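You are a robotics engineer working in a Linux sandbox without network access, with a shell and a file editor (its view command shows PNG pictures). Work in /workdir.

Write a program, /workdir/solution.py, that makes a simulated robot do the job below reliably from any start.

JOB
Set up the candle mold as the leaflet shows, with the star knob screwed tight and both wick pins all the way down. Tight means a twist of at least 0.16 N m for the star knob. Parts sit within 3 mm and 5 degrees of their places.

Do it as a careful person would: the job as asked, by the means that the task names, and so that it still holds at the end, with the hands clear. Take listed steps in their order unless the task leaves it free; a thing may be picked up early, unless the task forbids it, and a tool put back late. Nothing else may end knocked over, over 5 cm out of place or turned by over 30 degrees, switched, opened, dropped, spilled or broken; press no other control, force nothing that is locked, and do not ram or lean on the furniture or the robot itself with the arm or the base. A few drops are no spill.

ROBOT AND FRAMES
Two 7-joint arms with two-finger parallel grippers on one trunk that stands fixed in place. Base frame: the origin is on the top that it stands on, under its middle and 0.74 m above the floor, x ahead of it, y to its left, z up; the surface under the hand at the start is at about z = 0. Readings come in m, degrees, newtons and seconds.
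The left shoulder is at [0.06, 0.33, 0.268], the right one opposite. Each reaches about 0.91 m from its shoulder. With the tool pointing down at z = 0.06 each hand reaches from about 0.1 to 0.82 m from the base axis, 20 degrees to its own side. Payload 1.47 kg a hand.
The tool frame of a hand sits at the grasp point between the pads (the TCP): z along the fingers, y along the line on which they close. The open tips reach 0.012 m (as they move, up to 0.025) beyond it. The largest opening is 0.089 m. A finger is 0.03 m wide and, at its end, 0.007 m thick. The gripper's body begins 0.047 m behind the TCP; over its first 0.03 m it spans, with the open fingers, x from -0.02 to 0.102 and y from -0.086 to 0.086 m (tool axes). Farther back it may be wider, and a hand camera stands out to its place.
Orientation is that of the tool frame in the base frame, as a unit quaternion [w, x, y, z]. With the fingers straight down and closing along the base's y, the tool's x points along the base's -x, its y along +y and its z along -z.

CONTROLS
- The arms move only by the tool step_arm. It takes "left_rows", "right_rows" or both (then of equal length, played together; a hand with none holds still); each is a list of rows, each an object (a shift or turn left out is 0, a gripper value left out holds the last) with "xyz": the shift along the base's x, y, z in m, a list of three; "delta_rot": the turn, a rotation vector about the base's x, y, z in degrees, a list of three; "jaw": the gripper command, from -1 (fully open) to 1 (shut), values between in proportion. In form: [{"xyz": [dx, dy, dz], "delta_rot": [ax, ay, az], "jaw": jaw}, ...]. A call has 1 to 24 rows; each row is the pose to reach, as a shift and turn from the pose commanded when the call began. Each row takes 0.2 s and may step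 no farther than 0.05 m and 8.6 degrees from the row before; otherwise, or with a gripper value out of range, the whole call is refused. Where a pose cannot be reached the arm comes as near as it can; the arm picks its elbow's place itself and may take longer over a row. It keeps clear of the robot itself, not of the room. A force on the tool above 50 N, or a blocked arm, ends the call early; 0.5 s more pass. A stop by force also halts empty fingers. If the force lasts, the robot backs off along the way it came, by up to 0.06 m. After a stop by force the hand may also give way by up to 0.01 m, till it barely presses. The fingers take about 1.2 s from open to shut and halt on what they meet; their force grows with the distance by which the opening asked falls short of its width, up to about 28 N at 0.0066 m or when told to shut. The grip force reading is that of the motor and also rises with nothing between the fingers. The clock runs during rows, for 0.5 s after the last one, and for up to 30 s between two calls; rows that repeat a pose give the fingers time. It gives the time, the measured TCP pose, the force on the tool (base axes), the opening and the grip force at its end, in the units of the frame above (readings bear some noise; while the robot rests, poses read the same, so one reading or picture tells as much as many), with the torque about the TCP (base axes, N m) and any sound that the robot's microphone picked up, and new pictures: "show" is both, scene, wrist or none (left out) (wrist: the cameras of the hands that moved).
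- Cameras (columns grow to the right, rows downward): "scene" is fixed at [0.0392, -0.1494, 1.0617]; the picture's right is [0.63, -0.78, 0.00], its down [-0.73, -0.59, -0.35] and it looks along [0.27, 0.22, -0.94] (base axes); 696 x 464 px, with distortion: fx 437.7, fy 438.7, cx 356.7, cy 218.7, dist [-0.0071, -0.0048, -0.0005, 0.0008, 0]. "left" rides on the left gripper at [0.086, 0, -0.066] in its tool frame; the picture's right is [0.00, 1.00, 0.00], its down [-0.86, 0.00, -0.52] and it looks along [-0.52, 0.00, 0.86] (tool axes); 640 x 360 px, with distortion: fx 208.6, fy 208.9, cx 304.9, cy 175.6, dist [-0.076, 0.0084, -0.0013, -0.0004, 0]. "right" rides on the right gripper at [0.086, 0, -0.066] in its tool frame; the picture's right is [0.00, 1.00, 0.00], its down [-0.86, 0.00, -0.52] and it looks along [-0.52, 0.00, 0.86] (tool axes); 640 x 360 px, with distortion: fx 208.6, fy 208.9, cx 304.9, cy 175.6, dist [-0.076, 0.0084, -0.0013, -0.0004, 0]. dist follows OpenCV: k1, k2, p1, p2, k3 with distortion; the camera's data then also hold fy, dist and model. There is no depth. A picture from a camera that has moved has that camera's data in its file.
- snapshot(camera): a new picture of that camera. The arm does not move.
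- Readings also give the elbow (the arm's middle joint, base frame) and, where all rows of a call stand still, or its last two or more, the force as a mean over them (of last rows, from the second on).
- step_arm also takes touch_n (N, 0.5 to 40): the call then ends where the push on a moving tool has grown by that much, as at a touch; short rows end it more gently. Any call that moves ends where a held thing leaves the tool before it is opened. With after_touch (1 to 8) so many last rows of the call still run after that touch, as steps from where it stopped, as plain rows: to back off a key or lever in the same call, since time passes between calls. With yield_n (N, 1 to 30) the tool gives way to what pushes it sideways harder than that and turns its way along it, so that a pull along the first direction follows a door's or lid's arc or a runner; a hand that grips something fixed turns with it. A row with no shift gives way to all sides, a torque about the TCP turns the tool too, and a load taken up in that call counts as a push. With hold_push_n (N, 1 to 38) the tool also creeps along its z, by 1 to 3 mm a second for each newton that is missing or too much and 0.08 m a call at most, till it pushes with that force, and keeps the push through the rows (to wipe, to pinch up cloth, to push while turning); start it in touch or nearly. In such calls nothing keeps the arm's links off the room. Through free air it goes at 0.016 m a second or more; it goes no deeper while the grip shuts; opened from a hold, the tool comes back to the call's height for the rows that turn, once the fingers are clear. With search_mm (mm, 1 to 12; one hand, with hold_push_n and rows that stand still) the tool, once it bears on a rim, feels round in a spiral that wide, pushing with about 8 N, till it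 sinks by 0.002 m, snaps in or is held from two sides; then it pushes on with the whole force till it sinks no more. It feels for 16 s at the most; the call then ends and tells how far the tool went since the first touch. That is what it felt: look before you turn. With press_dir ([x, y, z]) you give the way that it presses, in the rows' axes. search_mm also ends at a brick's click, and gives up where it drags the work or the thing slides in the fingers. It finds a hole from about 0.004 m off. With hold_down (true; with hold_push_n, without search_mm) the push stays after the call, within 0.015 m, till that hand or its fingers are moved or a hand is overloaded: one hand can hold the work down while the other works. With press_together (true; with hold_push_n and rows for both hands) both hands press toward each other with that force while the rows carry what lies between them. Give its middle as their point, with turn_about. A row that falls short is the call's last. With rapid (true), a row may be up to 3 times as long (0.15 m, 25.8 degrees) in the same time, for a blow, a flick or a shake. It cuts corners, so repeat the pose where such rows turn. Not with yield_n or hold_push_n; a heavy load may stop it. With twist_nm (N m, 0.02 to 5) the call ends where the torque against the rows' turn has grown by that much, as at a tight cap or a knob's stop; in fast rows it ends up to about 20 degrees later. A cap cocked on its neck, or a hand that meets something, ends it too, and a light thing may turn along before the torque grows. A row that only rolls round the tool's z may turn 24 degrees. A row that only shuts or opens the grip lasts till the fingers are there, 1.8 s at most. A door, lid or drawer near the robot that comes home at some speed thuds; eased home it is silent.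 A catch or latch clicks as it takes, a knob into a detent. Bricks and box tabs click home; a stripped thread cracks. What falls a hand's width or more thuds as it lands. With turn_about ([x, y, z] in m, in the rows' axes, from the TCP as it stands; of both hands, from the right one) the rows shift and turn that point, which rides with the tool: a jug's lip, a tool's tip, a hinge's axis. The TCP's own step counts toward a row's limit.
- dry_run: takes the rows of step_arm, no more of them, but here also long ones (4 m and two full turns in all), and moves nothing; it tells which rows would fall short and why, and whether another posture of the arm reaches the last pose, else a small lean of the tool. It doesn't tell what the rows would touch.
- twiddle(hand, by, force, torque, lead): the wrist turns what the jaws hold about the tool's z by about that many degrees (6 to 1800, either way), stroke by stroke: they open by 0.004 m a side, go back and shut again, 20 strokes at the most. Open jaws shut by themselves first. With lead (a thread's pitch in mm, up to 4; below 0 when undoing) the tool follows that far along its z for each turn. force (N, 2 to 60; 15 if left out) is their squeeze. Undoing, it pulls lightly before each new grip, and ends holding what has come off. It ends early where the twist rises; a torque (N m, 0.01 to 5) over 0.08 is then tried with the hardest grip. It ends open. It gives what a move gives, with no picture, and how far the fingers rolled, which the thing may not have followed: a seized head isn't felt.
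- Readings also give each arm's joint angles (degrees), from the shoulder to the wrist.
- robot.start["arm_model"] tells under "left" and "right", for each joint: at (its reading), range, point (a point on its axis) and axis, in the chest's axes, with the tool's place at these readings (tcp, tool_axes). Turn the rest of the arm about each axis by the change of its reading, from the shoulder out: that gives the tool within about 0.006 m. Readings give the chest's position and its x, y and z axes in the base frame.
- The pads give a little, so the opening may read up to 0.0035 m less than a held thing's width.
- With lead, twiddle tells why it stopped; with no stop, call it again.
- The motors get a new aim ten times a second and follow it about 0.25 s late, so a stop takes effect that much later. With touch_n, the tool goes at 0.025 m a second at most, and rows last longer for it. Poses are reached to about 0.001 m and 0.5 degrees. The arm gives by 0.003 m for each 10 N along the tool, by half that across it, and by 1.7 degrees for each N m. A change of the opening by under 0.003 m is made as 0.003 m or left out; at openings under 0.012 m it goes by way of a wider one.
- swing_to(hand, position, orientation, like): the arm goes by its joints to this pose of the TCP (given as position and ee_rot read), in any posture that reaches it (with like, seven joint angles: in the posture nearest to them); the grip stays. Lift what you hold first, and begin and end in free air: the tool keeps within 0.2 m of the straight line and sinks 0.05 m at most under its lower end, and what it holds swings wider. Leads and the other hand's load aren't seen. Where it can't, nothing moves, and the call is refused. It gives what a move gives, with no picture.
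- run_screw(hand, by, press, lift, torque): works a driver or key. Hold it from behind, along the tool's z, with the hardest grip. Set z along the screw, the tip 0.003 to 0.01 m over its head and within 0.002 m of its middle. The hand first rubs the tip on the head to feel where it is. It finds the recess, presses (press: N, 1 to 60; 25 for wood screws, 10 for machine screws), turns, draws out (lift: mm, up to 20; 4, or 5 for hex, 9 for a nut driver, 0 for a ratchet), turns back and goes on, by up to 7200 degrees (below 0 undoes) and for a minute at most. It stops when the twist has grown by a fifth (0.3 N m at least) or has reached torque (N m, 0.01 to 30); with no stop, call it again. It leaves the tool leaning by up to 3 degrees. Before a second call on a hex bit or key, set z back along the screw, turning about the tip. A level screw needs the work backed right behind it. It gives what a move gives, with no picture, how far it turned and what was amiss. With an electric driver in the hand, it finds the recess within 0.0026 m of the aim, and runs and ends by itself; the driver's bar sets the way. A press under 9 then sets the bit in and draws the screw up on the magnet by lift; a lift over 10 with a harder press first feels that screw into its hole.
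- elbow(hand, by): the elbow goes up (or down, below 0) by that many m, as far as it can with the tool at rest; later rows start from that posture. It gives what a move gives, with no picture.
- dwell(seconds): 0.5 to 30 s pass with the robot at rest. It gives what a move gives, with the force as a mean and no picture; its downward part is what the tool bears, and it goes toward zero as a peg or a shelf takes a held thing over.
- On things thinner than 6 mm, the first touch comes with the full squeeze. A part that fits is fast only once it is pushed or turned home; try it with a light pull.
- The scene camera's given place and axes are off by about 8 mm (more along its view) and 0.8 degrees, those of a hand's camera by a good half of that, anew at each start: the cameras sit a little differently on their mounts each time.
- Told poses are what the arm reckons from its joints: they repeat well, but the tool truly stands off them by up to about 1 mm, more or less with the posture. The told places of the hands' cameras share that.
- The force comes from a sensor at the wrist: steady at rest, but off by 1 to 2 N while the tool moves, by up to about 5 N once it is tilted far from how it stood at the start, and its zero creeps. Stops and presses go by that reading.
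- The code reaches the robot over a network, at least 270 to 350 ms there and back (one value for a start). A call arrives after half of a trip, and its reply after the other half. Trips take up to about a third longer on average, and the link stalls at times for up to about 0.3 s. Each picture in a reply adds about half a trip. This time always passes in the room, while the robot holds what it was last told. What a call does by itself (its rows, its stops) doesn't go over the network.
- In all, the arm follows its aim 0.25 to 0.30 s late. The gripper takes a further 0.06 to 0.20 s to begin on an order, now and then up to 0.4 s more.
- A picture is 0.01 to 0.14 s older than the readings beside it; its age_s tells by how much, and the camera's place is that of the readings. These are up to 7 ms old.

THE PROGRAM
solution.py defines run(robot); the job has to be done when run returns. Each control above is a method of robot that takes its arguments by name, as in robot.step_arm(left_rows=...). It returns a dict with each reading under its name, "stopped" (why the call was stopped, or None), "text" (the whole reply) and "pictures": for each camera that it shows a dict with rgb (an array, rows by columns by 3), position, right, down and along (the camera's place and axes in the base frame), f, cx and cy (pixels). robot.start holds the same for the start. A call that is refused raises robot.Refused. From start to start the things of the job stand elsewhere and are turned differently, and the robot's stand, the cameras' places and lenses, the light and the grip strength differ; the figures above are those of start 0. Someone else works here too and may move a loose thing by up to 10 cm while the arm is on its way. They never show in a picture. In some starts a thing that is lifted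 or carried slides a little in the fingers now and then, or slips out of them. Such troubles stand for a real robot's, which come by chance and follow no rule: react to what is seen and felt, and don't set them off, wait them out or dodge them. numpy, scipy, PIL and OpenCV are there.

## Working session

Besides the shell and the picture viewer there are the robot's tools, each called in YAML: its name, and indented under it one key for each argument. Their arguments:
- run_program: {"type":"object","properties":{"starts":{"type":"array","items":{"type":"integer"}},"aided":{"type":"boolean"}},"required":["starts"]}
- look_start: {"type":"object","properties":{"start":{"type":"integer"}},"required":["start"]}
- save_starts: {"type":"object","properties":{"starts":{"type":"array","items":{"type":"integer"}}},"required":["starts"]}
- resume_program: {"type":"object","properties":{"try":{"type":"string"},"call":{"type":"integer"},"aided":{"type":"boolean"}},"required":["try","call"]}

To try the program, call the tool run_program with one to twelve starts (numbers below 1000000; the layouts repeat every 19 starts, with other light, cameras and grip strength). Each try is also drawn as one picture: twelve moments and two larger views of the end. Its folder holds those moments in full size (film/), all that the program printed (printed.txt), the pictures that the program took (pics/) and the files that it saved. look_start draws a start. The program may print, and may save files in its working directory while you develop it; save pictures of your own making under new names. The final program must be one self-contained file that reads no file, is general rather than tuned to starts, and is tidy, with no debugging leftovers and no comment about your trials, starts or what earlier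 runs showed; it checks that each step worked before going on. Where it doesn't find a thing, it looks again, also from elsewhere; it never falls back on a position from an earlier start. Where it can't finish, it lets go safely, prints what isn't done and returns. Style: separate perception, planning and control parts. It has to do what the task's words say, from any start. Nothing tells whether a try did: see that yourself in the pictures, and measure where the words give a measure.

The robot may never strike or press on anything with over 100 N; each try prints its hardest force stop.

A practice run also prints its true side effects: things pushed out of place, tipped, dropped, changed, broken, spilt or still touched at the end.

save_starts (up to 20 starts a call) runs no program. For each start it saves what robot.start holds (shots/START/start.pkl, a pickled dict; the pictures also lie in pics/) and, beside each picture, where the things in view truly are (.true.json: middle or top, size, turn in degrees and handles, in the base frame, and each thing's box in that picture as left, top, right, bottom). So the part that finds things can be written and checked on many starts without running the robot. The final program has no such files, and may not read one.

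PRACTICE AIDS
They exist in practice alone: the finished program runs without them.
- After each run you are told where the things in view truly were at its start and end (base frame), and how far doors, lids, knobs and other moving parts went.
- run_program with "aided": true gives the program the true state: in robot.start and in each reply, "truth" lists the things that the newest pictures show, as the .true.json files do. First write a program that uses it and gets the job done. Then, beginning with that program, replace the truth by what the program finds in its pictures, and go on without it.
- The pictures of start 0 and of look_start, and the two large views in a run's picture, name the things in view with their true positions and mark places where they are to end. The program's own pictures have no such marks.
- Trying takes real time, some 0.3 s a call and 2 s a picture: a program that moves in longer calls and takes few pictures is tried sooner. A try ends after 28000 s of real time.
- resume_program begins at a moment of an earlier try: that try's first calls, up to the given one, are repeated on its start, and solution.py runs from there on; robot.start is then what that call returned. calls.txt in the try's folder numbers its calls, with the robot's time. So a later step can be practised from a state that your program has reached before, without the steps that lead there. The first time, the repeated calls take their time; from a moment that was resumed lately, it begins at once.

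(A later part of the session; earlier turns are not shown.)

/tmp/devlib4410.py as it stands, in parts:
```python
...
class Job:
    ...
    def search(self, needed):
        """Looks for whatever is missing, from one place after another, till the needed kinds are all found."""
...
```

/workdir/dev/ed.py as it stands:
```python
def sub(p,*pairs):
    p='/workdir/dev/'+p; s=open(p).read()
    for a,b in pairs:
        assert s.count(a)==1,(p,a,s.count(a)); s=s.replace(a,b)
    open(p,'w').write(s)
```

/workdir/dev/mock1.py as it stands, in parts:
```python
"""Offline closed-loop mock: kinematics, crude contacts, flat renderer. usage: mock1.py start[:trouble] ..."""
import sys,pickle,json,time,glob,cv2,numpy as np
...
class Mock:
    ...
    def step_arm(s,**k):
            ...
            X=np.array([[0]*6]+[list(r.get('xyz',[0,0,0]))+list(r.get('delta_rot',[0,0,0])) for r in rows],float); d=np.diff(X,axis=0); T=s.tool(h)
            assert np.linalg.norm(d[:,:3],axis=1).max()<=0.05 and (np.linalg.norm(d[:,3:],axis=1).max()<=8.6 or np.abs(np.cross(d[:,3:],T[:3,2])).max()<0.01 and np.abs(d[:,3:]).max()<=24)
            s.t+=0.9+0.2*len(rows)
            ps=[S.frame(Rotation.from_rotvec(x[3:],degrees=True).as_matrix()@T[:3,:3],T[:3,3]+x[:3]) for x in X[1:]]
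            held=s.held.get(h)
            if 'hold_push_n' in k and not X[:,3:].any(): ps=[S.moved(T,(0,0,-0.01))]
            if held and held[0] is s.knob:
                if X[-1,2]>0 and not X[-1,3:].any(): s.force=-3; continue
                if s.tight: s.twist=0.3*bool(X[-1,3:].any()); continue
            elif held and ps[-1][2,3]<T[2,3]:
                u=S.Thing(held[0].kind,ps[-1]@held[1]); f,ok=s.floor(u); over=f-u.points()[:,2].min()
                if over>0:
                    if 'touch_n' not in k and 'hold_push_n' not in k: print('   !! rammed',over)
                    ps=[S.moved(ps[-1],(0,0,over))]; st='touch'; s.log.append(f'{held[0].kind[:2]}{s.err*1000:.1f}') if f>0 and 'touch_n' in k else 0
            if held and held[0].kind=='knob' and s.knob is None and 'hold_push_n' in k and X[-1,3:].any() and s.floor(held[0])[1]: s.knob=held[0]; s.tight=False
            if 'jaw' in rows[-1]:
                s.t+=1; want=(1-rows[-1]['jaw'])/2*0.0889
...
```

run_program:
  starts: [122,123,124,125,127,128,129,130,131,132,133,134]

```text
start 122: the program ran to its end; ended at 594 s after 232 calls; force stops 0; side effects: none; picture: runs/037_start122/film.png
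truly, at the start (base frame, m): mold base middle [0.25, 0.118, 0.062], turned -73.0 degrees; mold seal middle [0.205, 0.283, 0.018], turned -90.0 degrees; mold tube middle [0.265, 0.37, 0.052], turned -90.0 degrees; wick pin middle [0.273, 0.281, 0.07], turned -90.0 degrees; mold seal middle [0.163, -0.13, 0.018], turned 144.0 degrees; mold tube middle [0.377, -0.258, 0.024], turned -147.0 degrees; wick pin middle [0.271, -0.081, 0.07], turned -90.0 degrees; mold yoke middle [0.332, 0.325, 0.018], turned -90.0 degrees; star knob middle [0.34, -0.111, 0.021], turned -33.0 degrees; candle mold leaflet middle [0.505, -0.004, 0.133], turned -91.0 degrees; star knob board middle [0.26, -0.125, 0.025], turned -90.0 degrees; yoke board middle [0.26, 0.325, 0.025], turned -90.0 degrees
truly, at the end (base frame, m): mold base middle [0.25, 0.119, 0.062], turned -73.0 degrees; mold seal middle [0.237, 0.162, 0.019], turned 45.0 degrees; mold tube middle [0.264, 0.076, 0.062], turned -55.0 degrees; wick pin middle [0.264, 0.077, 0.08], turned -41.0 degrees; mold seal middle [0.264, 0.076, 0.019], turned -121.0 degrees; mold tube middle [0.237, 0.163, 0.062], turned 81.0 degrees; wick pin middle [0.238, 0.162, 0.08], turned 164.0 degrees; mold yoke middle [0.25, 0.12, 0.108], turned -73.0 degrees; star knob middle [0.25, 0.119, 0.128], turned -85.0 degrees
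The mold is set up.
se:l0 se:r-30 tu:r10 tu:r-30 yo:r0 kn:l0 pi:r0 pi:r0 cpu 88

start 123: the program ran to its end; ended at 591 s after 245 calls; force stops 0; side effects: none; picture: runs/037_start123/film.png
truly, at the start (base frame, m): mold base middle [0.488, -0.04, 0.062], turned -27.0 degrees; mold seal middle [0.317, -0.095, 0.018], turned 0.0 degrees; mold tube middle [0.23, -0.035, 0.052], turned 0.0 degrees; wick pin middle [0.319, -0.027, 0.07], turned 0.0 degrees; mold seal middle [0.683, -0.095, 0.018], turned 0.0 degrees; mold tube middle [0.805, 0.018, 0.052], turned -86.0 degrees; wick pin middle [0.681, -0.027, 0.07], turned 0.0 degrees; mold yoke middle [0.275, 0.032, 0.018], turned 0.0 degrees; star knob middle [0.725, 0.028, 0.021], turned 0.0 degrees; candle mold leaflet middle [0.549, 0.199, 0.133], turned -9.0 degrees; yoke board middle [0.275, -0.04, 0.025], turned 0.0 degrees
truly, at the end (base frame, m): mold base middle [0.488, -0.04, 0.062], turned -27.0 degrees; mold seal middle [0.448, -0.02, 0.019], turned 21.0 degrees; mold tube middle [0.528, -0.06, 0.062], turned -14.0 degrees; wick pin middle [0.529, -0.06, 0.08], turned 22.0 degrees; mold seal middle [0.529, -0.061, 0.019], turned 23.0 degrees; mold tube middle [0.447, -0.02, 0.062], turned -125.0 degrees; wick pin middle [0.448, -0.021, 0.08], turned -77.0 degrees; mold yoke middle [0.488, -0.04, 0.108], turned -26.0 degrees; star knob middle [0.488, -0.04, 0.128], turned -104.0 degrees
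The mold is set up.
se:r0 se:l0 tu:l0 tu:l30 yo:l0 kn:l10* kn:r0 pi:l0 pi:r0 cpu 39

start 124: the program ran to its end; ended at 574 s after 232 calls; force stops 0; side effects: none; picture: runs/037_start124/film.png
truly, at the start (base frame, m): mold base middle [0.26, 0.125, 0.062], turned -113.0 degrees; mold seal middle [0.205, 0.283, 0.018], turned -90.0 degrees; mold tube middle [0.265, 0.37, 0.052], turned -90.0 degrees; wick pin middle [0.273, 0.281, 0.07], turned -90.0 degrees; mold seal middle [0.363, -0.201, 0.016], turned 103.0 degrees; mold tube middle [0.246, -0.267, 0.024], turned -179.0 degrees; wick pin middle [0.271, -0.081, 0.07], turned -90.0 degrees; mold yoke middle [0.332, 0.325, 0.018], turned -90.0 degrees; candle mold leaflet middle [0.518, 0.163, 0.133], turned -89.0 degrees; yoke board middle [0.26, 0.325, 0.025], turned -90.0 degrees; star knob board middle [0.26, -0.125, 0.025], turned -90.0 degrees
truly, at the end (base frame, m): mold base middle [0.26, 0.125, 0.062], turned -113.0 degrees; mold seal middle [0.278, 0.166, 0.019], turned 25.0 degrees; mold tube middle [0.242, 0.084, 0.062], turned -93.0 degrees; wick pin middle [0.242, 0.084, 0.08], turned -81.0 degrees; mold seal middle [0.242, 0.084, 0.019], turned 132.0 degrees; mold tube middle [0.277, 0.166, 0.062], turned 76.0 degrees; wick pin middle [0.278, 0.166, 0.08], turned -22.0 degrees; mold yoke middle [0.26, 0.125, 0.108], turned -114.0 degrees; star knob middle [0.26, 0.125, 0.128], turned 52.0 degrees
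The mold is set up.
se:r10 se:r-30 tu:r10 tu:r-30 yo:r0 kn:r0 pi:r0 pi:l0 cpu 84

start 125: the program ran to its end; ended at 603 s after 247 calls; force stops 0; side effects: none; picture: runs/037_start125/film.png
truly, at the start (base frame, m): mold base middle [0.482, -0.049, 0.062], turned 1.0 degrees; mold seal middle [0.317, -0.095, 0.018], turned 0.0 degrees; mold tube middle [0.23, -0.035, 0.052], turned 0.0 degrees; wick pin middle [0.319, -0.027, 0.07], turned 0.0 degrees; mold seal middle [0.727, -0.124, 0.018], turned 59.0 degrees; mold tube middle [0.743, -0.033, 0.052], turned 50.0 degrees; wick pin middle [0.681, -0.029, 0.07], turned 0.0 degrees; mold yoke middle [0.275, 0.032, 0.018], turned 0.0 degrees; star knob middle [0.762, 0.043, 0.021], turned 101.0 degrees; candle mold leaflet middle [0.599, 0.2, 0.133], turned 4.0 degrees; yoke board middle [0.275, -0.04, 0.025], turned 0.0 degrees
truly, at the end (base frame, m): mold base middle [0.482, -0.048, 0.062], turned 1.0 degrees; mold seal middle [0.527, -0.048, 0.019], turned -119.0 degrees; mold tube middle [0.527, -0.048, 0.062], turned 16.0 degrees; wick pin middle [0.527, -0.048, 0.08], turned 48.0 degrees; mold seal middle [0.438, -0.049, 0.019], turned 109.0 degrees; mold tube middle [0.437, -0.049, 0.062], turned 47.0 degrees; wick pin middle [0.437, -0.049, 0.08], turned 49.0 degrees; mold yoke middle [0.482, -0.048, 0.108], turned 1.0 degrees; star knob middle [0.482, -0.048, 0.128], turned -17.0 degrees
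The mold is set up.
se:l0 se:r0 tu:l0 tu:r10 yo:r0 kn:l10* kn:l0 pi:l0 pi:r0 cpu 43

start 127: the program ran to its end; ended at 580 s after 242 calls; force stops 0; side effects: none; picture: runs/037_start127/film.png
truly, at the start (base frame, m): mold base middle [0.487, -0.044, 0.062], turned -22.0 degrees; mold seal middle [0.317, -0.095, 0.018], turned 0.0 degrees; mold tube middle [0.23, -0.035, 0.052], turned 0.0 degrees; wick pin middle [0.319, -0.027, 0.07], turned 0.0 degrees; mold seal middle [0.708, -0.127, 0.018], turned 100.0 degrees; mold tube middle [0.711, 0.034, 0.052], turned 6.0 degrees; wick pin middle [0.681, -0.029, 0.07], turned 0.0 degrees; mold yoke middle [0.275, 0.032, 0.018], turned 0.0 degrees; star knob middle [0.822, 0.026, 0.014], turned 127.0 degrees; candle mold leaflet middle [0.581, 0.185, 0.133], turned 0.0 degrees; yoke board middle [0.275, -0.04, 0.025], turned 0.0 degrees; star knob board middle [0.725, -0.04, 0.025], turned 0.0 degrees
truly, at the end (base frame, m): mold base middle [0.488, -0.044, 0.062], turned -22.0 degrees; mold seal middle [0.446, -0.028, 0.019], turned 28.0 degrees; mold tube middle [0.53, -0.061, 0.062], turned 29.0 degrees; wick pin middle [0.445, -0.028, 0.08], turned 40.0 degrees; mold seal middle [0.529, -0.061, 0.019], turned -174.0 degrees; mold tube middle [0.446, -0.028, 0.062], turned -42.0 degrees; wick pin middle [0.53, -0.061, 0.08], turned 36.0 degrees; mold yoke middle [0.488, -0.044, 0.108], turned -21.0 degrees; star knob middle [0.488, -0.044, 0.128], turned -69.0 degrees
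The mold is set up.
se:r0 se:l0 tu:l0 tu:l10 yo:l0 kn:r105* kn:l0 pi:r0 pi:l0 cpu 47

start 128: the program ran to its end; ended at 599 s after 223 calls; force stops 1, the hardest at 50 N; side effects: none; picture: runs/037_start128/film.png
truly, at the start (base frame, m): mold base middle [0.251, 0.115, 0.062], turned -73.0 degrees; mold seal middle [0.205, 0.283, 0.018], turned -90.0 degrees; mold tube middle [0.265, 0.37, 0.052], turned -90.0 degrees; wick pin middle [0.273, 0.281, 0.07], turned -90.0 degrees; mold seal middle [0.158, -0.104, 0.016], turned -31.0 degrees; mold tube middle [0.418, -0.203, 0.024], turned -100.0 degrees; wick pin middle [0.271, -0.081, 0.07], turned -90.0 degrees; mold yoke middle [0.332, 0.325, 0.018], turned -90.0 degrees; star knob middle [0.265, -0.193, 0.021], turned -7.0 degrees; candle mold leaflet middle [0.492, 0.151, 0.133], turned -85.0 degrees; yoke board middle [0.26, 0.325, 0.025], turned -90.0 degrees; star knob board middle [0.26, -0.125, 0.025], turned -90.0 degrees
truly, at the end (base frame, m): mold base middle [0.251, 0.116, 0.062], turned -73.0 degrees; mold seal middle [0.264, 0.073, 0.019], turned -164.0 degrees; mold tube middle [0.238, 0.159, 0.062], turned -91.0 degrees; wick pin middle [0.264, 0.073, 0.08], turned -18.0 degrees; mold seal middle [0.239, 0.159, 0.019], turned 33.0 degrees; mold tube middle [0.264, 0.073, 0.062], turned 117.0 degrees; wick pin middle [0.239, 0.16, 0.08], turned -19.0 degrees; mold yoke middle [0.251, 0.116, 0.108], turned -74.0 degrees; star knob middle [0.251, 0.116, 0.128], turned -97.0 degrees
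The mold is set up.
se:l10 se:l-15 tu:r10 tu:r-30 yo:r0 kn:l0 pi:r0 pi:r0 cpu 72

start 129: the program ran to its end; ended at 718 s after 254 calls; force stops 0; side effects: none; picture: runs/037_start129/film.png
truly, at the start (base frame, m): mold base middle [0.25, 0.124, 0.062], turned -84.0 degrees; mold seal middle [0.205, 0.283, 0.018], turned -90.0 degrees; mold tube middle [0.265, 0.37, 0.052], turned -90.0 degrees; wick pin middle [0.273, 0.281, 0.07], turned -90.0 degrees; mold seal middle [0.156, -0.143, 0.016], turned -137.0 degrees; mold tube middle [0.338, -0.263, 0.024], turned 3.0 degrees; wick pin middle [0.271, -0.081, 0.07], turned -90.0 degrees; mold yoke middle [0.332, 0.325, 0.018], turned -90.0 degrees; star knob middle [0.261, -0.199, 0.021], turned -120.0 degrees; candle mold leaflet middle [0.497, 0.131, 0.133], turned -89.0 degrees; yoke board middle [0.26, 0.325, 0.025], turned -90.0 degrees; star knob board middle [0.26, -0.125, 0.025], turned -90.0 degrees
truly, at the end (base frame, m): mold base middle [0.251, 0.125, 0.062], turned -83.0 degrees; mold tube middle [0.245, 0.17, 0.062], turned -77.0 degrees; wick pin middle [0.246, 0.171, 0.08], turned -4.0 degrees; mold seal middle [0.246, 0.17, 0.019], turned -108.0 degrees; mold tube middle [0.256, 0.081, 0.062], turned 86.0 degrees; wick pin middle [0.257, 0.081, 0.08], turned -17.0 degrees; mold yoke middle [0.251, 0.126, 0.108], turned -83.0 degrees; star knob middle [0.251, 0.125, 0.128], turned -116.0 degrees
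At the tube: the tube slipped out.
At the tube: the tube slipped out.
At the tube: things at the tube are not as they were.
The mold is set up.
se:l10 se:r-30 tu:r10 tu:r60 tu:l-60 tu:r-30 tu:l-60 yo:r0 kn:l0 pi:r0 pi:l0 cpu 159

start 130: the program ran to its end; ended at 572 s after 227 calls; force stops 0; side effects: none; picture: runs/037_start130/film.png
truly, at the start (base frame, m): mold base middle [0.492, 0.036, 0.062], turned -178.0 degrees; mold seal middle [0.683, 0.095, 0.018], turned 180.0 degrees; mold tube middle [0.77, 0.035, 0.052], turned 180.0 degrees; wick pin middle [0.681, 0.027, 0.07], turned 180.0 degrees; mold seal middle [0.297, 0.144, 0.015], turned 101.0 degrees; mold tube middle [0.263, 0.054, 0.052], turned 125.0 degrees; wick pin middle [0.319, 0.029, 0.07], turned -180.0 degrees; mold yoke middle [0.725, -0.032, 0.018], turned 180.0 degrees; star knob middle [0.203, -0.026, 0.021], turned -68.0 degrees; star knob board middle [0.275, 0.04, 0.025], turned 180.0 degrees; candle mold leaflet middle [0.606, -0.19, 0.133], turned 176.0 degrees; yoke board middle [0.725, 0.04, 0.025], turned 180.0 degrees
truly, at the end (base frame, m): mold base middle [0.492, 0.036, 0.062], turned -178.0 degrees; mold seal middle [0.447, 0.035, 0.019], turned 63.0 degrees; mold tube middle [0.536, 0.038, 0.062], turned -142.0 degrees; wick pin middle [0.447, 0.035, 0.08], turned 98.0 degrees; mold seal middle [0.537, 0.038, 0.019], turned 155.0 degrees; mold tube middle [0.446, 0.036, 0.062], turned 84.0 degrees; wick pin middle [0.536, 0.038, 0.08], turned -122.0 degrees; mold yoke middle [0.492, 0.036, 0.108], turned -179.0 degrees; star knob middle [0.492, 0.036, 0.128], turned -134.0 degrees
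The mold is set up.
se:l0 se:r10 tu:l0 tu:l20 yo:r10 kn:l0 pi:l0 pi:l0 cpu 41

start 131: the program ran to its end; ended at 587 s after 249 calls; force stops 0; side effects: none; picture: runs/037_start131/film.png
truly, at the start (base frame, m): mold base middle [0.475, -0.052, 0.062], turned -2.0 degrees; mold seal middle [0.317, -0.095, 0.018], turned 0.0 degrees; mold tube middle [0.23, -0.035, 0.052], turned 0.0 degrees; wick pin middle [0.319, -0.027, 0.07], turned 0.0 degrees; mold seal middle [0.683, -0.095, 0.018], turned 0.0 degrees; mold tube middle [0.874, -0.002, 0.024], turned -85.0 degrees; wick pin middle [0.681, -0.027, 0.07], turned 0.0 degrees; mold yoke middle [0.275, 0.032, 0.018], turned 0.0 degrees; star knob middle [0.75, -0.069, 0.021], turned -73.0 degrees; candle mold leaflet middle [0.551, 0.185, 0.133], turned 4.0 degrees; yoke board middle [0.275, -0.04, 0.025], turned 0.0 degrees; star knob board middle [0.725, -0.04, 0.025], turned 0.0 degrees
truly, at the end (base frame, m): mold base middle [0.475, -0.051, 0.062], turned -3.0 degrees; mold seal middle [0.52, -0.053, 0.019], turned -122.0 degrees; mold tube middle [0.431, -0.049, 0.062], turned 14.0 degrees; wick pin middle [0.431, -0.049, 0.08], turned 32.0 degrees; mold seal middle [0.43, -0.049, 0.019], turned -61.0 degrees; mold tube middle [0.521, -0.053, 0.062], turned -108.0 degrees; wick pin middle [0.521, -0.053, 0.08], turned -82.0 degrees; mold yoke middle [0.476, -0.051, 0.108], turned -3.0 degrees; star knob middle [0.475, -0.051, 0.128], turned -137.0 degrees
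At the tube: things at the tube are not as they were.
At the knob: the right hand did not arrive: stopped in row 4 (right hand): the held thing left the tool; the commanded pose is now the measured one.
At the knob: things at the knob are not as they were.
The mold is set up.
se:r0 se:l0 tu:l0 tu:r-50 tu:r-45 yo:r0 kn:r-10* kn:r0 kn:r0 pi:l0 pi:r0 cpu 50

start 132: the program ran to its end; ended at 1040 s after 363 calls; force stops 0; side effects: none; picture: runs/037_start132/film.png
truly, at the start (base frame, m): mold base middle [0.256, 0.129, 0.062], turned -80.0 degrees; mold seal middle [0.205, 0.283, 0.018], turned -90.0 degrees; mold tube middle [0.265, 0.37, 0.052], turned -90.0 degrees; wick pin middle [0.273, 0.281, 0.07], turned -90.0 degrees; mold seal middle [0.161, -0.202, 0.018], turned -91.0 degrees; mold tube middle [0.285, -0.209, 0.052], turned 106.0 degrees; wick pin middle [0.267, -0.098, 0.07], turned -92.0 degrees; mold yoke middle [0.332, 0.325, 0.018], turned -90.0 degrees; star knob middle [0.377, -0.106, 0.016], turned 104.0 degrees; yoke board middle [0.26, 0.325, 0.025], turned -90.0 degrees; candle mold leaflet middle [0.532, 0.073, 0.133], turned -85.0 degrees; star knob board middle [0.255, -0.142, 0.025], turned -92.0 degrees
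truly, at the end (base frame, m): mold base middle [0.256, 0.129, 0.062], turned -80.0 degrees; mold seal middle [0.248, 0.174, 0.019], turned 169.0 degrees; mold tube middle [0.249, 0.174, 0.062], turned -94.0 degrees; wick pin middle [0.265, 0.086, 0.08], turned -137.0 degrees; mold seal middle [0.264, 0.086, 0.019], turned 134.0 degrees; mold tube middle [0.265, 0.086, 0.062], turned 89.0 degrees; wick pin middle [0.248, 0.174, 0.08], turned -27.0 degrees; mold yoke middle [0.256, 0.13, 0.108], turned -79.0 degrees; star knob middle [0.256, 0.129, 0.128], turned 41.0 degrees
At the seal: the right arm was stopped on its way: stopped (right hand): the held thing left the tool; the commanded pose is now the measured one.
At the seal: things at the seal are not as they were.
At the tube: the tube slipped out.
At the yoke: the yoke slipped out.
At the yoke: things at the yoke are not as they were.
At the yoke: the yoke slipped out.
At the knob: things at the knob are not as they were.
The mold is set up.
se:l-20 se:r-30 se:r-120* se:r-120* se:l-120* se:r0 tu:l0 tu:l0 tu:r10 yo:r0 yo:r0 yo:r0 yo:r0 kn:l-75* kn:r45* kn:r60* kn:l0 pi:r0 pi:r0 cpu 292

start 133: the program ran to its end; ended at 621 s after 254 calls; force stops 0; side effects: none; picture: runs/037_start133/film.png
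truly, at the start (base frame, m): mold base middle [0.261, 0.128, 0.062], turned -85.0 degrees; mold seal middle [0.205, 0.283, 0.018], turned -90.0 degrees; mold tube middle [0.265, 0.37, 0.052], turned -90.0 degrees; wick pin middle [0.273, 0.281, 0.07], turned -90.0 degrees; mold seal middle [0.201, -0.083, 0.018], turned -90.0 degrees; mold tube middle [0.382, -0.258, 0.025], turned 7.0 degrees; wick pin middle [0.269, -0.081, 0.07], turned -90.0 degrees; mold yoke middle [0.332, 0.325, 0.018], turned -90.0 degrees; star knob middle [0.19, -0.202, 0.021], turned 169.0 degrees; candle mold leaflet middle [0.532, 0.119, 0.133], turned -82.0 degrees; star knob board middle [0.257, -0.125, 0.025], turned -90.0 degrees; yoke board middle [0.26, 0.325, 0.025], turned -90.0 degrees
truly, at the end (base frame, m): mold base middle [0.344, 0.081, 0.062], turned -83.0 degrees; mold seal middle [0.338, 0.125, 0.019], turned 66.0 degrees; mold tube middle [0.349, 0.036, 0.062], turned -123.0 degrees; wick pin middle [0.35, 0.037, 0.08], turned -43.0 degrees; mold seal middle [0.349, 0.036, 0.019], turned -27.0 degrees; mold tube middle [0.338, 0.125, 0.062], turned 20.0 degrees; wick pin middle [0.339, 0.125, 0.08], turned -120.0 degrees; mold yoke middle [0.344, 0.081, 0.108], turned -83.0 degrees; star knob middle [0.344, 0.081, 0.128], turned 140.0 degrees
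At the seal: the views of the base do not agree.
The mold is set up.
se:l0 se:r-30 tu:r10 tu:r-30 yo:r0 kn:r0 pi:r0 pi:l0 cpu 75

start 134: the program ran to its end; ended at 519 s after 218 calls; force stops 0; side effects: none; picture: runs/037_start134/film.png
truly, at the start (base frame, m): mold base middle [0.509, 0.045, 0.062], turned -179.0 degrees; mold seal middle [0.683, 0.095, 0.018], turned 180.0 degrees; mold tube middle [0.77, 0.035, 0.052], turned 180.0 degrees; wick pin middle [0.681, 0.027, 0.07], turned 180.0 degrees; mold seal middle [0.31, 0.101, 0.018], turned 179.0 degrees; mold tube middle [0.211, 0.101, 0.052], turned 158.0 degrees; wick pin middle [0.311, 0.033, 0.07], turned 179.0 degrees; mold yoke middle [0.725, -0.032, 0.018], turned 180.0 degrees; star knob middle [0.213, -0.003, 0.021], turned -21.0 degrees; candle mold leaflet middle [0.596, -0.202, 0.133], turned 171.0 degrees; star knob board middle [0.267, 0.047, 0.025], turned 179.0 degrees
truly, at the end (base frame, m): mold base middle [0.509, 0.046, 0.062], turned -179.0 degrees; mold seal middle [0.464, 0.045, 0.019], turned 62.0 degrees; mold tube middle [0.464, 0.045, 0.062], turned -143.0 degrees; wick pin middle [0.554, 0.046, 0.08], turned -119.0 degrees; mold seal middle [0.554, 0.047, 0.019], turned -134.0 degrees; mold tube middle [0.554, 0.047, 0.062], turned -98.0 degrees; wick pin middle [0.465, 0.044, 0.08], turned -80.0 degrees; mold yoke middle [0.509, 0.045, 0.108], turned -179.0 degrees; star knob middle [0.509, 0.046, 0.128], turned -73.0 degrees
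The mold is set up.
se:r0 se:l0 tu:l0 tu:l20 yo:r10 kn:l0 pi:l0 pi:l0 cpu 39
```

```bash
cd /workdir/runs; cat 037_start128/calls.txt | tail -3; grep -n -i 'force on the tool\( \)*\(went\|above\|was\|exceed\)\|50 N\|overload\|backed' 037_start128/log.txt | cut -c1-250; grep -n 'stopped' 037_start128/log.txt | grep -v 'changed by as much' | cut -c1-250; grep -A22 '>> screw_down' 037_start128/log.txt | cut -c1-230; echo; head -60 037_start133/log.txt | cut -c1-200
```

```text
221 594.4 s step_arm
222 597.1 s swing_to
223 598.8 s swing_to
92:   c57 t150 step_ l 1x jaw=1.0  -> [202.5, 282.2, 46.1] F[-0.4, -0.2, 3.2] Tz0.0 op38.8/25 stopped in row 1 (left hand): the force on the tool passed its limit at 50 N (the readings are from after the 
92:   c57 t150 step_ l 1x jaw=1.0  -> [202.5, 282.2, 46.1] F[-0.4, -0.2, 3.2] Tz0.0 op38.8/25 stopped in row 1 (left hand): the force on the tool passed its limit at 50 N (the readings are from after the 
>> screw_down 
   c161 t418 twidd l  {'by': 1800, 'lead': 1.25, 'torque': 0.12} -> [250.6, 115.5, 154.3] F[0.1, 0.0, 0.5] Tz0.0 op47.9/0 
   c162 t491 twidd l  {'by': 1800, 'lead': 1.25, 'torque': 0.12} -> [251.2, 115.7, 151.0] F[0.5, 0.0, 0.4] Tz0.01 op47.9/0 the twist at the wrist rose to the torque asked for
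   c163 t492 step_ l 1x jaw=1.0  -> [251.2, 115.7, 151.0] F[-1.0, 1.6, 2.1] Tz0.05 op32.0/28 
   c164 t494 step_ l 3x xyz=[0.0, 0.0, 0.0] {'hold_push_n': 13} -> [251.3, 115.7, 151.0] F[-4.3, 5.5, 15.0] Tz-0.04 op32.0/28 
   c165 t495 step_ l 2x delta_rot=[0.02, 0.03, -2.5]  -> [251.3, 115.6, 151.0] F[-5.7, 6.2, 15.7] Tz0.2 op32.0/27 
   c166 t496 step_ l 2x delta_rot=[0.01, 0.03, -2.5]  -> [251.3, 115.6, 151.0] F[-5.4, 5.4, 15.0] Tz0.22 op32.0/28 
   c167 t498 step_ l 2x delta_rot=[0.01, 0.03, -2.5]  -> [251.3, 115.6, 150.9] F[-4.8, 5.1, 14.5] Tz0.26 op32.0/28 
   c168 t499 step_ l 2x delta_rot=[0.01, 0.03, -2.5]  -> [251.3, 115.6, 150.9] F[-5.4, 6.7, 15.9] Tz0.31 op32.0/28 
   c169 t500 step_ l 2x delta_rot=[0.01, 0.03, -2.5]  -> [251.4, 115.6, 150.9] F[-5.1, 5.8, 15.0] Tz0.32 op32.0/28 
   c170 t502 step_ l 3x xyz=[0.0, 0.0, 0.0] {'hold_push_n': 1} -> [251.1, 115.6, 150.9] F[-0.3, -0.8, 0.5] Tz0.21 op32.0/28 
<< screw_down True
   c171 t503 step_ l 1x jaw=-0.12  -> [251.0, 115.6, 151.8] F[0.4, 0.1, 0.5] Tz0.01 op50.0/0 
   c172 t505 step_ l 2x xyz=[-0.4, -0.4, 40.0]  -> [250.8, 115.5, 191.6] F[0.4, 0.1, 0.4] Tz0.01 op50.0/0 
   c173 view46
report knob 0.81 [0.1, 0.1, -1.4] 0.0
   c174 t508 step_ l 9x xyz=[1.6, -1.5, 19.7] delta_rot=[-0.7, 0.06, 71.79]  -> [252.8, 114.0, 211.4] F[0.3, 0.2, 0.4] Tz0.01 op50.0/0 
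>> fetch 
<< fetch 67
>> take ('pi:r0', 1.3)
   c175 t510 step_ r 1x jaw=0.28  -> [200.6, -600.3, 399.8] F[-0.3, -0.5, 0.0] Tz-0.02 op32.3/0 
   c176 t514 swing l   -> [200.0, 599.6, 400.4] F[0.4, 0.2, 0.4] Tz0.0 op50.0/0 
   c177 t517 swing r   -> [271.5, -79.3, 189.7] F[-0.2, -0.3, -0.2] Tz-0.03 op32.3/0 

>> survey 
   c1 t1 step_ l 1x xyz=[0.0, 0.0, 24.4]  -> [380.6, 261.8, 379.6] F[0.0, -0.1, 0.1] Tz0.0 op88.8/0 
   c2 t2 step_ r 2x xyz=[0.0, 0.0, 48.3]  -> [376.6, -107.8, 379.8] F[-0.5, -0.3, -0.1] Tz0.0 op88.8/0 
   c3 t6 swing l   -> [199.9, 600.6, 399.5] F[-0.1, -0.1, 0.0] Tz0.01 op88.8/0 
   c4 t10 swing r   -> [320.3, -200.0, 379.5] F[-0.5, -0.5, 0.2] Tz0.03 op88.8/0 
   c5 view1
   c6 t13 swing r   -> [500.3, -0.0, 379.9] F[0.4, -0.4, -0.8] Tz0.01 op88.8/0 
   c7 view2
   c8 t16 swing r   -> [465.7, -262.7, 425.7] F[-0.5, -0.6, 0.4] Tz-0.01 op88.8/0 
   c9 t19 swing r   -> [200.8, -599.9, 400.1] F[-0.3, -0.4, 0.0] Tz0.01 op88.8/0 
   c10 t22 swing l   -> [319.9, 199.1, 379.5] F[0.0, 0.0, -0.1] Tz0.0 op88.8/0 
   c11 view3
   c12 t25 swing l   -> [500.5, -0.3, 380.0] F[-0.1, -0.2, -0.1] Tz0.01 op88.8/0 
   c13 view4
   c14 t34 swing l   -> [280.7, 138.8, 199.8] F[-0.1, -0.1, 0.0] Tz0.01 op88.8/0 
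   c15 view5
   c16 t38 swing l   -> [235.9, 143.7, 199.9] F[-0.1, -0.1, -0.3] Tz0.0 op88.8/0 
   c17 view6
   c18 t42 swing l   -> [238.6, 98.3, 200.0] F[-0.2, 0.0, -0.2] Tz0.0 op88.8/0 
   c19 view7
!! survey Moved the views of the base do not agree
>> survey 
   c20 t44 step_ l 5x xyz=[0.0, 0.0, 180.0]  -> [238.2, 98.0, 380.6] F[-0.2, -0.2, -0.4] Tz0.0 op88.8/0 
   c21 t46 step_ r 1x xyz=[0.0, 0.0, 0.0]  -> [199.7, -600.0, 399.8] F[-0.4, -0.3, 0.0] Tz0.0 op88.8/0 
   c22 t49 swing l   -> [199.6, 600.5, 400.0] F[-0.2, 0.0, 0.1] Tz0.0 op88.8/0 
   c23 t52 swing r   -> [319.4, -199.6, 379.7] F[-0.4, -1.2, 0.3] Tz0.04 op88.8/0 
   c24 view8
   c25 t55 swing r   -> [499.8, 0.7, 379.8] F[0.3, 0.1, -0.7] Tz0.0 op88.8/0 
   c26 view9
   c27 t58 swing r   -> [465.5, -261.2, 424.6] F[-0.1, -0.2, -0.1] Tz-0.01 op88.8/0 
   c28 t61 swing r   -> [200.6, -599.8, 399.5] F[-0.6, 0.0, -0.3] Tz-0.01 op88.8/0 
   c29 t63 swing l   -> [319.9, 199.6, 379.9] F[0.0, 0.3, 0.0] Tz-0.01 op88.8/0 
   c30 view10
   c31 t66 swing l   -> [500.4, 0.1, 380.4] F[0.0, -0.1, -0.4] Tz0.01 op88.8/0 
   c32 view11
   c33 t77 swing l   -> [367.8, 98.5, 199.8] F[0.0, 0.0, -0.3] Tz0.01 op88.8/0 
   c34 view12
   c35 t80 swing l   -> [322.0, 98.8, 199.8] F[0.3, 0.1, 0.0] Tz0.0 op88.8/0 
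   c36 view13
   c37 t84 swing l   -> [329.0, 53.7, 199.7] F[0.0, 0.2, -0.2] Tz0.0 op88.8/0 
   c38 view14
   c39 t88 swing l   -> [468.7, 373.6, 424.7] F[0.0, -0.1, 0.0] Tz0.0 op88.8/0 
   c40 t90 swing l   -> [199.0, 598.7, 399.2] F[-0.2, -0.1, -0.1] Tz-0.01 op88.8/0 
   c41 t93 swing r   -> [470.9, -326.7, 425.3] F[-0.5, -0.3, 0.0] Tz-0.01 op88.8/0 
   c42 t96 swing r   -> [323.5, 101.6, 200.0] F[-0.5, -0.3, -0.6] Tz-0.01 op88.8/0 
   c43 view15
   c44 t100 swing r   -> [327.1, 55.5, 200.8] F[-0.6, -0.6, 0.2] Tz-0.01 op88.8/0 
   c45 view16
   c46 t103 swing r   -> [371.1, 67.8, 200.0] F[-0.7, -0.5, -0.1] Tz-0.01 op88.8/0 
   c47 view17
<< survey [('leaflet', [437.0, 105.0, 0.0], 0), ('base', [344.0, 80.0, 1.0], 0), ('board', [256.0, -125.0, -0.0], 0), ('board', [261.0, 324.0, -0.0], 0), ('tube', [266.0, 369.0, 9.0], 0), ('tube', [38
>> fetch 
<< fetch 31
>> take ('se:l0', 2.3)
   c48 t121 step_ l 1x jaw=-0.53  -> [200.2, 600.0, 399.4] F[-0.1, 0.4, -0.1] Tz0.0 op68.1/0 
   c49 t124 swing r   -> [415.7, -537.6, 425.1] F[-0.7, -0.3, -0.8] Tz0.0 op88.8/0 
   c50 t126 swing r   -> [200.2, -598.6, 399.0] F[-0.5, -0.3, -0.4] Tz-0.01 op88.8/0 
   c51 t129 swing l   -> [467.8, 280.1, 425.8] F[0.0, 0.2, 0.1] Tz0.0 op68.1/0 
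   c52 t132 swing l   -> [201.2, -82.9, 175.0] F[0.2, 0.5, -0.1] Tz0.0 op68.1/0 
>> look_at 
```

```bash
cd /workdir/runs; for d in 037_*; do python3 - $d <<'E'
import sys,re
L=open(sys.argv[1]+'/log.txt').read()
s=L[L.index('>> screw_down'):L.index('<< screw_down')].split('\n')
print(sys.argv[1][-3:],' '.join(('W' if 'twidd' in l else 'J' if 'jaw' in l else 'P' if 'hold_push' in l else '')+re.search(r'Tz(\S+)',l).group(1) for l in s if 'Tz' in l))
E
done
```

```text
122 W0.02 W0.02 J0.0 P0.02 0.19 0.23 0.26 0.23 0.25 0.32 0.34 P0.12
123 W0.02 W0.01 J-0.02 P-0.02 0.17 0.2 0.24 0.24 0.29 0.28 0.27 0.34 0.39 P0.08
124 W0.01 W0.01 J-0.01 P0.03 0.23 0.26 0.23 0.3 0.29 0.37 P0.26
125 W-0.02 W-0.02 J0.01 P0.04 0.2 0.25 0.24 0.24 0.14 0.28 0.39 P0.17
127 W0.0 W0.0 J-0.03 P-0.01 0.2 0.21 0.25 0.26 0.26 0.3 0.31 P0.19
128 W0.0 W0.01 J0.05 P-0.04 0.2 0.22 0.26 0.31 0.32 P0.21
129 W-0.01 W-0.02 J0.12 P0.06 0.24 0.27 0.29 P-0.05
130 W0.01 W0.02 J-0.05 P0.02 0.17 0.24 0.28 0.12 0.21 0.37 0.35 P0.16
131 W0.0 W0.01 J-0.05 P0.06 0.2 0.19 0.15 0.28 0.32 0.26 0.36 P0.1
132 W0.01 W0.0 J0.08 P0.07 0.2 0.24 0.19 0.3 0.32 P0.06
133 W-0.01 W-0.01 J0.02 P0.04 0.11 0.19 0.2 0.17 0.21 0.25 0.23 0.29 0.33 P0.28
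134 W0.0 W0.01 J0.0 P0.01 0.17 0.21 0.22 0.19 0.2 0.31 0.33 P0.21
```

```bash
cd /workdir/runs; sed -n 76,112p 037_start128/log.txt | cut -c1-330; grep -h 'jaw=1.0' 02[4578]_*/log.txt 037_*/log.txt | python3 -c "
import sys,re,numpy as np
rows=[]
for l in sys.stdin:
    m=re.search(r'-> \[(.*?)\] F\[(.*?)\] Tz\S+ op([\d.]+)/(\d+)',l)
    p=eval(m.group(1)); F=eval(m.group(2)); rows.append((float(m.group(3)),p[2],F[2],np.linalg.norm(F)))
r=np.array(rows); print(len(r)); 
for x in r[np.argsort(-r[:,3])][:25]: print(x.round(1))
"
```

```text
   c49 view16
report seal 0.89 [0.6, 0.1, 0.1] 0.3
   c50 t128 step_ l 3x xyz=[0.6, -0.2, 95.9] delta_rot=[-0.13, -0.01, 0.2]  -> [241.2, 164.6, 173.2] F[0.3, 0.0, 0.0] Tz-0.01 op68.3/0 
>> fetch 
<< fetch 41
>> take ('se:l-15', 8.0)
   c51 t138 step_ l 1x jaw=-0.37  -> [241.9, 164.4, 173.3] F[0.1, -0.1, 0.0] Tz-0.02 op61.2/0 
   c52 t142 swing l   -> [212.8, 284.1, 175.4] F[0.0, -0.1, 0.1] Tz-0.01 op61.2/0 
>> look_at 
   c53 view17
<< look_at ('seal', None, 0.97)
   c54 t144 step_ l 3x xyz=[0.0, -0.0, -92.0]  -> [211.8, 284.1, 83.2] F[-0.1, -0.1, 0.4] Tz0.0 op61.2/0 
>> look_at 
   c55 view18
<< look_at ('seal', None, 0.95)
   c56 t148 step_ l 7x xyz=[-11.2, -1.6, -40.1] delta_rot=[-0.22, -0.13, -0.14] {'touch_n': 5} -> [201.4, 282.9, 43.5] F[0.0, -0.1, 0.3] Tz-0.01 op61.2/0 
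   c57 t150 step_ l 1x jaw=1.0  -> [202.5, 282.2, 46.1] F[-0.4, -0.2, 3.2] Tz0.0 op38.8/25 stopped in row 1 (left hand): the force on the tool passed its limit at 50 N (the readings are from after the 
   c58 t152 step_ l 4x xyz=[-1.1, 0.3, 132.8] delta_rot=[0.38, 0.03, 0.01]  -> [200.8, 282.1, 178.4] F[0.1, -0.2, -0.5] Tz-0.02 op38.8/25 
   c59 view19
>> check_hold 
<< check_hold (None, [0.13, 0.42, 0.43, 0.44])
>> deliver 
   c60 t156 swing l   -> [261.9, 74.8, 183.7] F[0.2, 0.0, -0.4] Tz0.0 op38.8/25 
>> insert 
>> sight 
>> look_at 
   c61 view20
>> check_hold 
<< check_hold (None, [0.39, 0.39, 0.39, 0.4])
<< look_at ('base', None, 0.86)
<< sight ([263.4, 76.0, 47.9], [13.0, 0.8, 35.7])
   c62 t160 step_ l 9x xyz=[1.2, 1.5, -122.9]  -> [263.6, 76.6, 59.8] F[0.4, -0.1, -0.1] Tz0.0 op38.8/26 
>> sight 
>> look_at 
   c63 view21
>> check_hold 
<< check_hold (None, [0.31, 0.31, 0.32, 0.31])
593
[38.1 46.1  6.3  7.2]
[41.3 45.6  6.7  6.8]
[42.5 45.4  5.8  6.5]
[45.2 33.   4.2  4.9]
[39.3 43.6  4.6  4.8]
[45.5 27.3  3.9  4.6]
[45.9 26.9  3.7  4.5]
[ 32.  152.7   0.2   4.4]
[ 32.  153.4   3.3   4.4]
[44.9 39.6  4.2  4.3]
[45.5 35.   4.   4.2]
[45.9 33.6  3.9  4.2]
[45.1 43.8  4.   4.2]
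[ 31.8 153.2   2.9   4.1]
[44.9 43.7  3.8  4. ]
[45.4 37.7  3.7  4. ]
[46.4 34.6  3.7  3.9]
[46.3 35.6  3.5  3.8]
[46.4 34.3  3.5  3.8]
[45.5 30.1  2.2  3.8]
[45.2 29.6  2.8  3.7]
[ 31.9 152.    2.8   3.7]
[45.1 40.8  3.4  3.6]
[46.1 35.2  3.3  3.6]
[45.5 34.7  3.1  3.5]
```

```bash
cd /workdir/dev; export OMP_NUM_THREADS=1; cat plan1.py; python3 - <<'E'
from ed import sub
sub('mock1.py',("if s.tight: s.twist=0.3*bool(X[-1,3:].any()); continue","if s.tight and 'jaw' not in rows[-1]: s.twist=0.3*bool(X[-1,3:].any()); continue"))
E
cd ../runs; grep -h -A14 ">> take ('se:" 02[14578]_*/log.txt 037_*/log.txt | grep 'jaw=-0.37' | wc -l; for f in 02[14578]_*/log.txt 037_*/log.txt; do grep -A1 ">> take ('se:" $f | grep -B1 'jaw=-0.37' | grep take | sed "s|^|${f%/*} |"; done
```

```text
"""planning-only test: plan1.py layout[:variant] ...   variant: rN random layout N; kind=attitude drop"""
import sys,time,numpy as np
from mock1 import Mock,S
def scatter(m,t,rng,att,near=None):
    for _ in range(500):
        R=S.spin('z',rng.uniform(0,360))@(S.spin('x',att) if t.kind=='yoke' else S.spin('y',att)@S.spin('z',30))
        c=(near if near is not None else t.middle)*(1,1,0); d=rng.normal(size=3)*(0.06,0.06,0); u=S.Thing(t.kind,R); u.pose=S.moved(R,c+d-u.middle*(1,1,0)-(0,0,u.points()[:,2].min()))
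        P=np.vstack([x.surface() for x in u.solids()])
        for b in m.things:
            if b.kind=='board' and b.solids()[0].distance(P*(1,1,0)+(0,0,0.004)).max()<0: u.pose[2,3]+=0.0091; P[:,2]+=0.0091
        if all(x.distance(P).min()>(0 if o.kind=='board' else 0.012) for o in m.things if o is not t for x in o.solids()) and m.table[2]+0.07<u.middle[1]<m.table[3]-0.07 and 0.15<u.middle[0]<min(0.85,m.table[1]-0.07): t.pose=u.pose; return
STAT=[]
def run(arg):
    st,_,var=arg.partition(':'); m=Mock(int(st)); t0=time.process_time(); out=[]; first=[]
    if var.startswith('r'):
        rng=np.random.default_rng(int(var[1:])*100+int(st)); b=max([t for t in m.things if t.kind=='board'],key=lambda b:-min(np.linalg.norm(b.middle-k.middle) for k in m.things if k.kind=='knob'))
        for k,atts in (('seal',[0]),('tube',[0,0,90]),('knob',[0,0,0,54,90])):
            t=min([t for t in m.things if t.kind==k],key=lambda t:np.linalg.norm(t.middle-b.middle)); scatter(m,t,rng,rng.choice(atts),b.middle)
    elif var:
        k,_,att=var.partition('='); att,_,seed=att.partition('/'); rng=np.random.default_rng(int(seed or 0)*100+int(st)); t=[t for t in m.things if t.kind==k][-1]; scatter(m,t,rng,float(att),(t.middle+m.base.middle)/2); first=[k]
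    sc=S.Scene([a.column(0.065) for a in m.arms.values()]); sc.things=m.things; x0,x1,y0,y1=m.table
    sc.bare_spots=S.lattice(np.arange(0.14,x1-0.04,0.02),np.arange(y0+0.04,y1-0.04,0.02),(0,))
    P=S.Planner(m.arms,sc,m.q.get); m.q.update(P.rest)
    def swing(h,q,load=None):
        r=S.Route(P.space(h,other_joints=m.q[S.OTHER[h]]),m.q[h],q,0.06,load,[]).find()
        if r is None: out.append('NOWAY')
        elif load is not None:
            Q=np.vstack([np.linspace(a,b,12) for a,b in zip([m.q[h]]+r,r)]); X=m.arms[h].tool(Q)[:,:3,3]; up=X[:,2].max()-max(X[0,2],X[-1,2]); ln=np.linalg.norm(np.diff(X,axis=0),axis=1).sum()
            out[-1]+=f'<{len(r)} {up*100:.0f} {ln*100:.0f} j{np.abs(np.diff(Q,axis=0)).max(1).sum():.0f}>'; STAT.append((up,ln))
        elif len(r)>3: out.append(f'~{len(r)}')
        m.q[h]=q
    for step in S.STEPS:
        quick=first and step[0] not in first
        for k in range(6):
            seat=S.Goal(m.base.pose@S.seat_of(*step),True); t1=time.process_time()
            if quick: part=sc.of_kind(step[0])[0]; break
            try: tr=P.fetch(sc.of_kind(step[0]),seat)
            except S.Trouble: out.append(f'FAIL:{step[0]}[{time.process_time()-t1:.0f}s]'); part=min(sc.of_kind(step[0]),key=lambda t:-t.tilt); print('   ',part.kind,part.middle.round(3),round(part.tilt),round(np.degrees(np.arctan2(part.pose[1,2],part.pose[0,2])))); break
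            h=tr.take.side; part=tr.part; dt=time.process_time()-t1
            out.append(f'{step[0][:2]}:{h[0]}{tr.grasp.pitch}({tr.cost:.0f})'+'*'*(not tr.goal.on_mold)+(f'[{dt:.0f}s]' if dt>6 else ''))
            if np.abs(m.q[S.OTHER[h]]-P.rest[S.OTHER[h]]).max()>1: swing(S.OTHER[h],P.rest[S.OTHER[h]])
            swing(h,tr.take.joints); m.q[h]=m.arms[h].follow(m.q[h],tr.take.way_in[1:]+tr.take.way_out)[-1] if m.arms[h].follow(m.q[h],tr.take.way_in[1:]+tr.take.way_out) is not None else m.q[h]
            sc.held=part; put=P.put(h,part,tr.grasp,tr.goal,m.q[h])
            if put is None: out.append('NOPUT'); sc.held=None; break
            swing(h,put.joints,S.Thing(part.kind,S.invert(tr.grasp.pose))); sc.held=None
            part.pose=put.way_in[-1]@S.invert(tr.grasp.pose); part.pose[2,3]-=part.points()[:,2].min(); q=m.arms[h].follow(m.q[h],put.way_in[1:]+put.way_out); m.q[h]=m.q[h] if q is None else q[-1]
            if tr.goal.on_mold: break
            out[-1]+=f'{part.tilt:.0f}g{put.gap}' if part.tilt>2 else ''
            if part.kind in('yoke','seal') and part.tilt<(80 if part.kind=='yoke' else 68): part.pose=S.shift(*part.pose[:2,3])@S.spin('z',S.heading(part.pose))
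        else: out.append('LOOP')
        sc.things.remove(part); m.base.fitted.append(S.Thing(step[0],S.seat_of(*step)))
    print(arg,' '.join(out),f'cpu {time.process_time()-t0:.0f}',flush=True)
for a in sys.argv[1:]: run(a)
print('loaded',len(STAT),'mean rise/len',np.mean(STAT,0).round(3),'high',sum(u>0.1 for u,_ in STAT))
36
021_start52 >> take ('se:r-30', 8.4)
021_start53 >> take ('se:r-30', 8.5)
021_start56 >> take ('se:r-30', 8.6)
021_start57 >> take ('se:r-30', 7.3)
021_start59 >> take ('se:r0', 3.8)
024_start64 >> take ('se:l-15', 7.7)
024_start65 >> take ('se:l-15', 7.6)
024_start67 >> take ('se:r-30', 6.7)
024_start71 >> take ('se:r-30', 7.8)
024_start72 >> take ('se:l30', 7.6)
024_start75 >> take ('se:r-30', 8.2)
024_start76 >> take ('se:r-30', 7.9)
025_start102 >> take ('se:l0', 9.9)
025_start103 >> take ('se:l-15', 7.9)
025_start105 >> take ('se:l-30', 7.5)
025_start105 >> take ('se:r60*', 12.8)
025_start106 >> take ('se:l70*', 17.6)
025_start106 >> take ('se:r-15', 7.8)
025_start106 >> take ('se:r60', 8.7)
025_start109 >> take ('se:r-30', 7.9)
025_start110 >> take ('se:r65*', 19.4)
025_start110 >> take ('se:l-30*', 13.6)
027_start83 >> take ('se:l-15', 7.7)
027_start84 >> take ('se:l0', 10.2)
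027_start86 >> take ('se:r-30', 7.3)
027_start89 >> take ('se:r0', 2.9)
028_start121 >> take ('se:l-15', 7.7)
028_start90 >> take ('se:l-15', 7.7)
028_start91 >> take ('se:r-30', 8.2)
028_start94 >> take ('se:r-30', 8.5)
028_start95 >> take ('se:r-30', 8.1)
037_start122 >> take ('se:r-30', 8.0)
037_start124 >> take ('se:r-30', 6.9)
037_start128 >> take ('se:l-15', 8.0)
037_start129 >> take ('se:r-30', 7.2)
037_start132 >> take ('se:r-30', 8.1)
```

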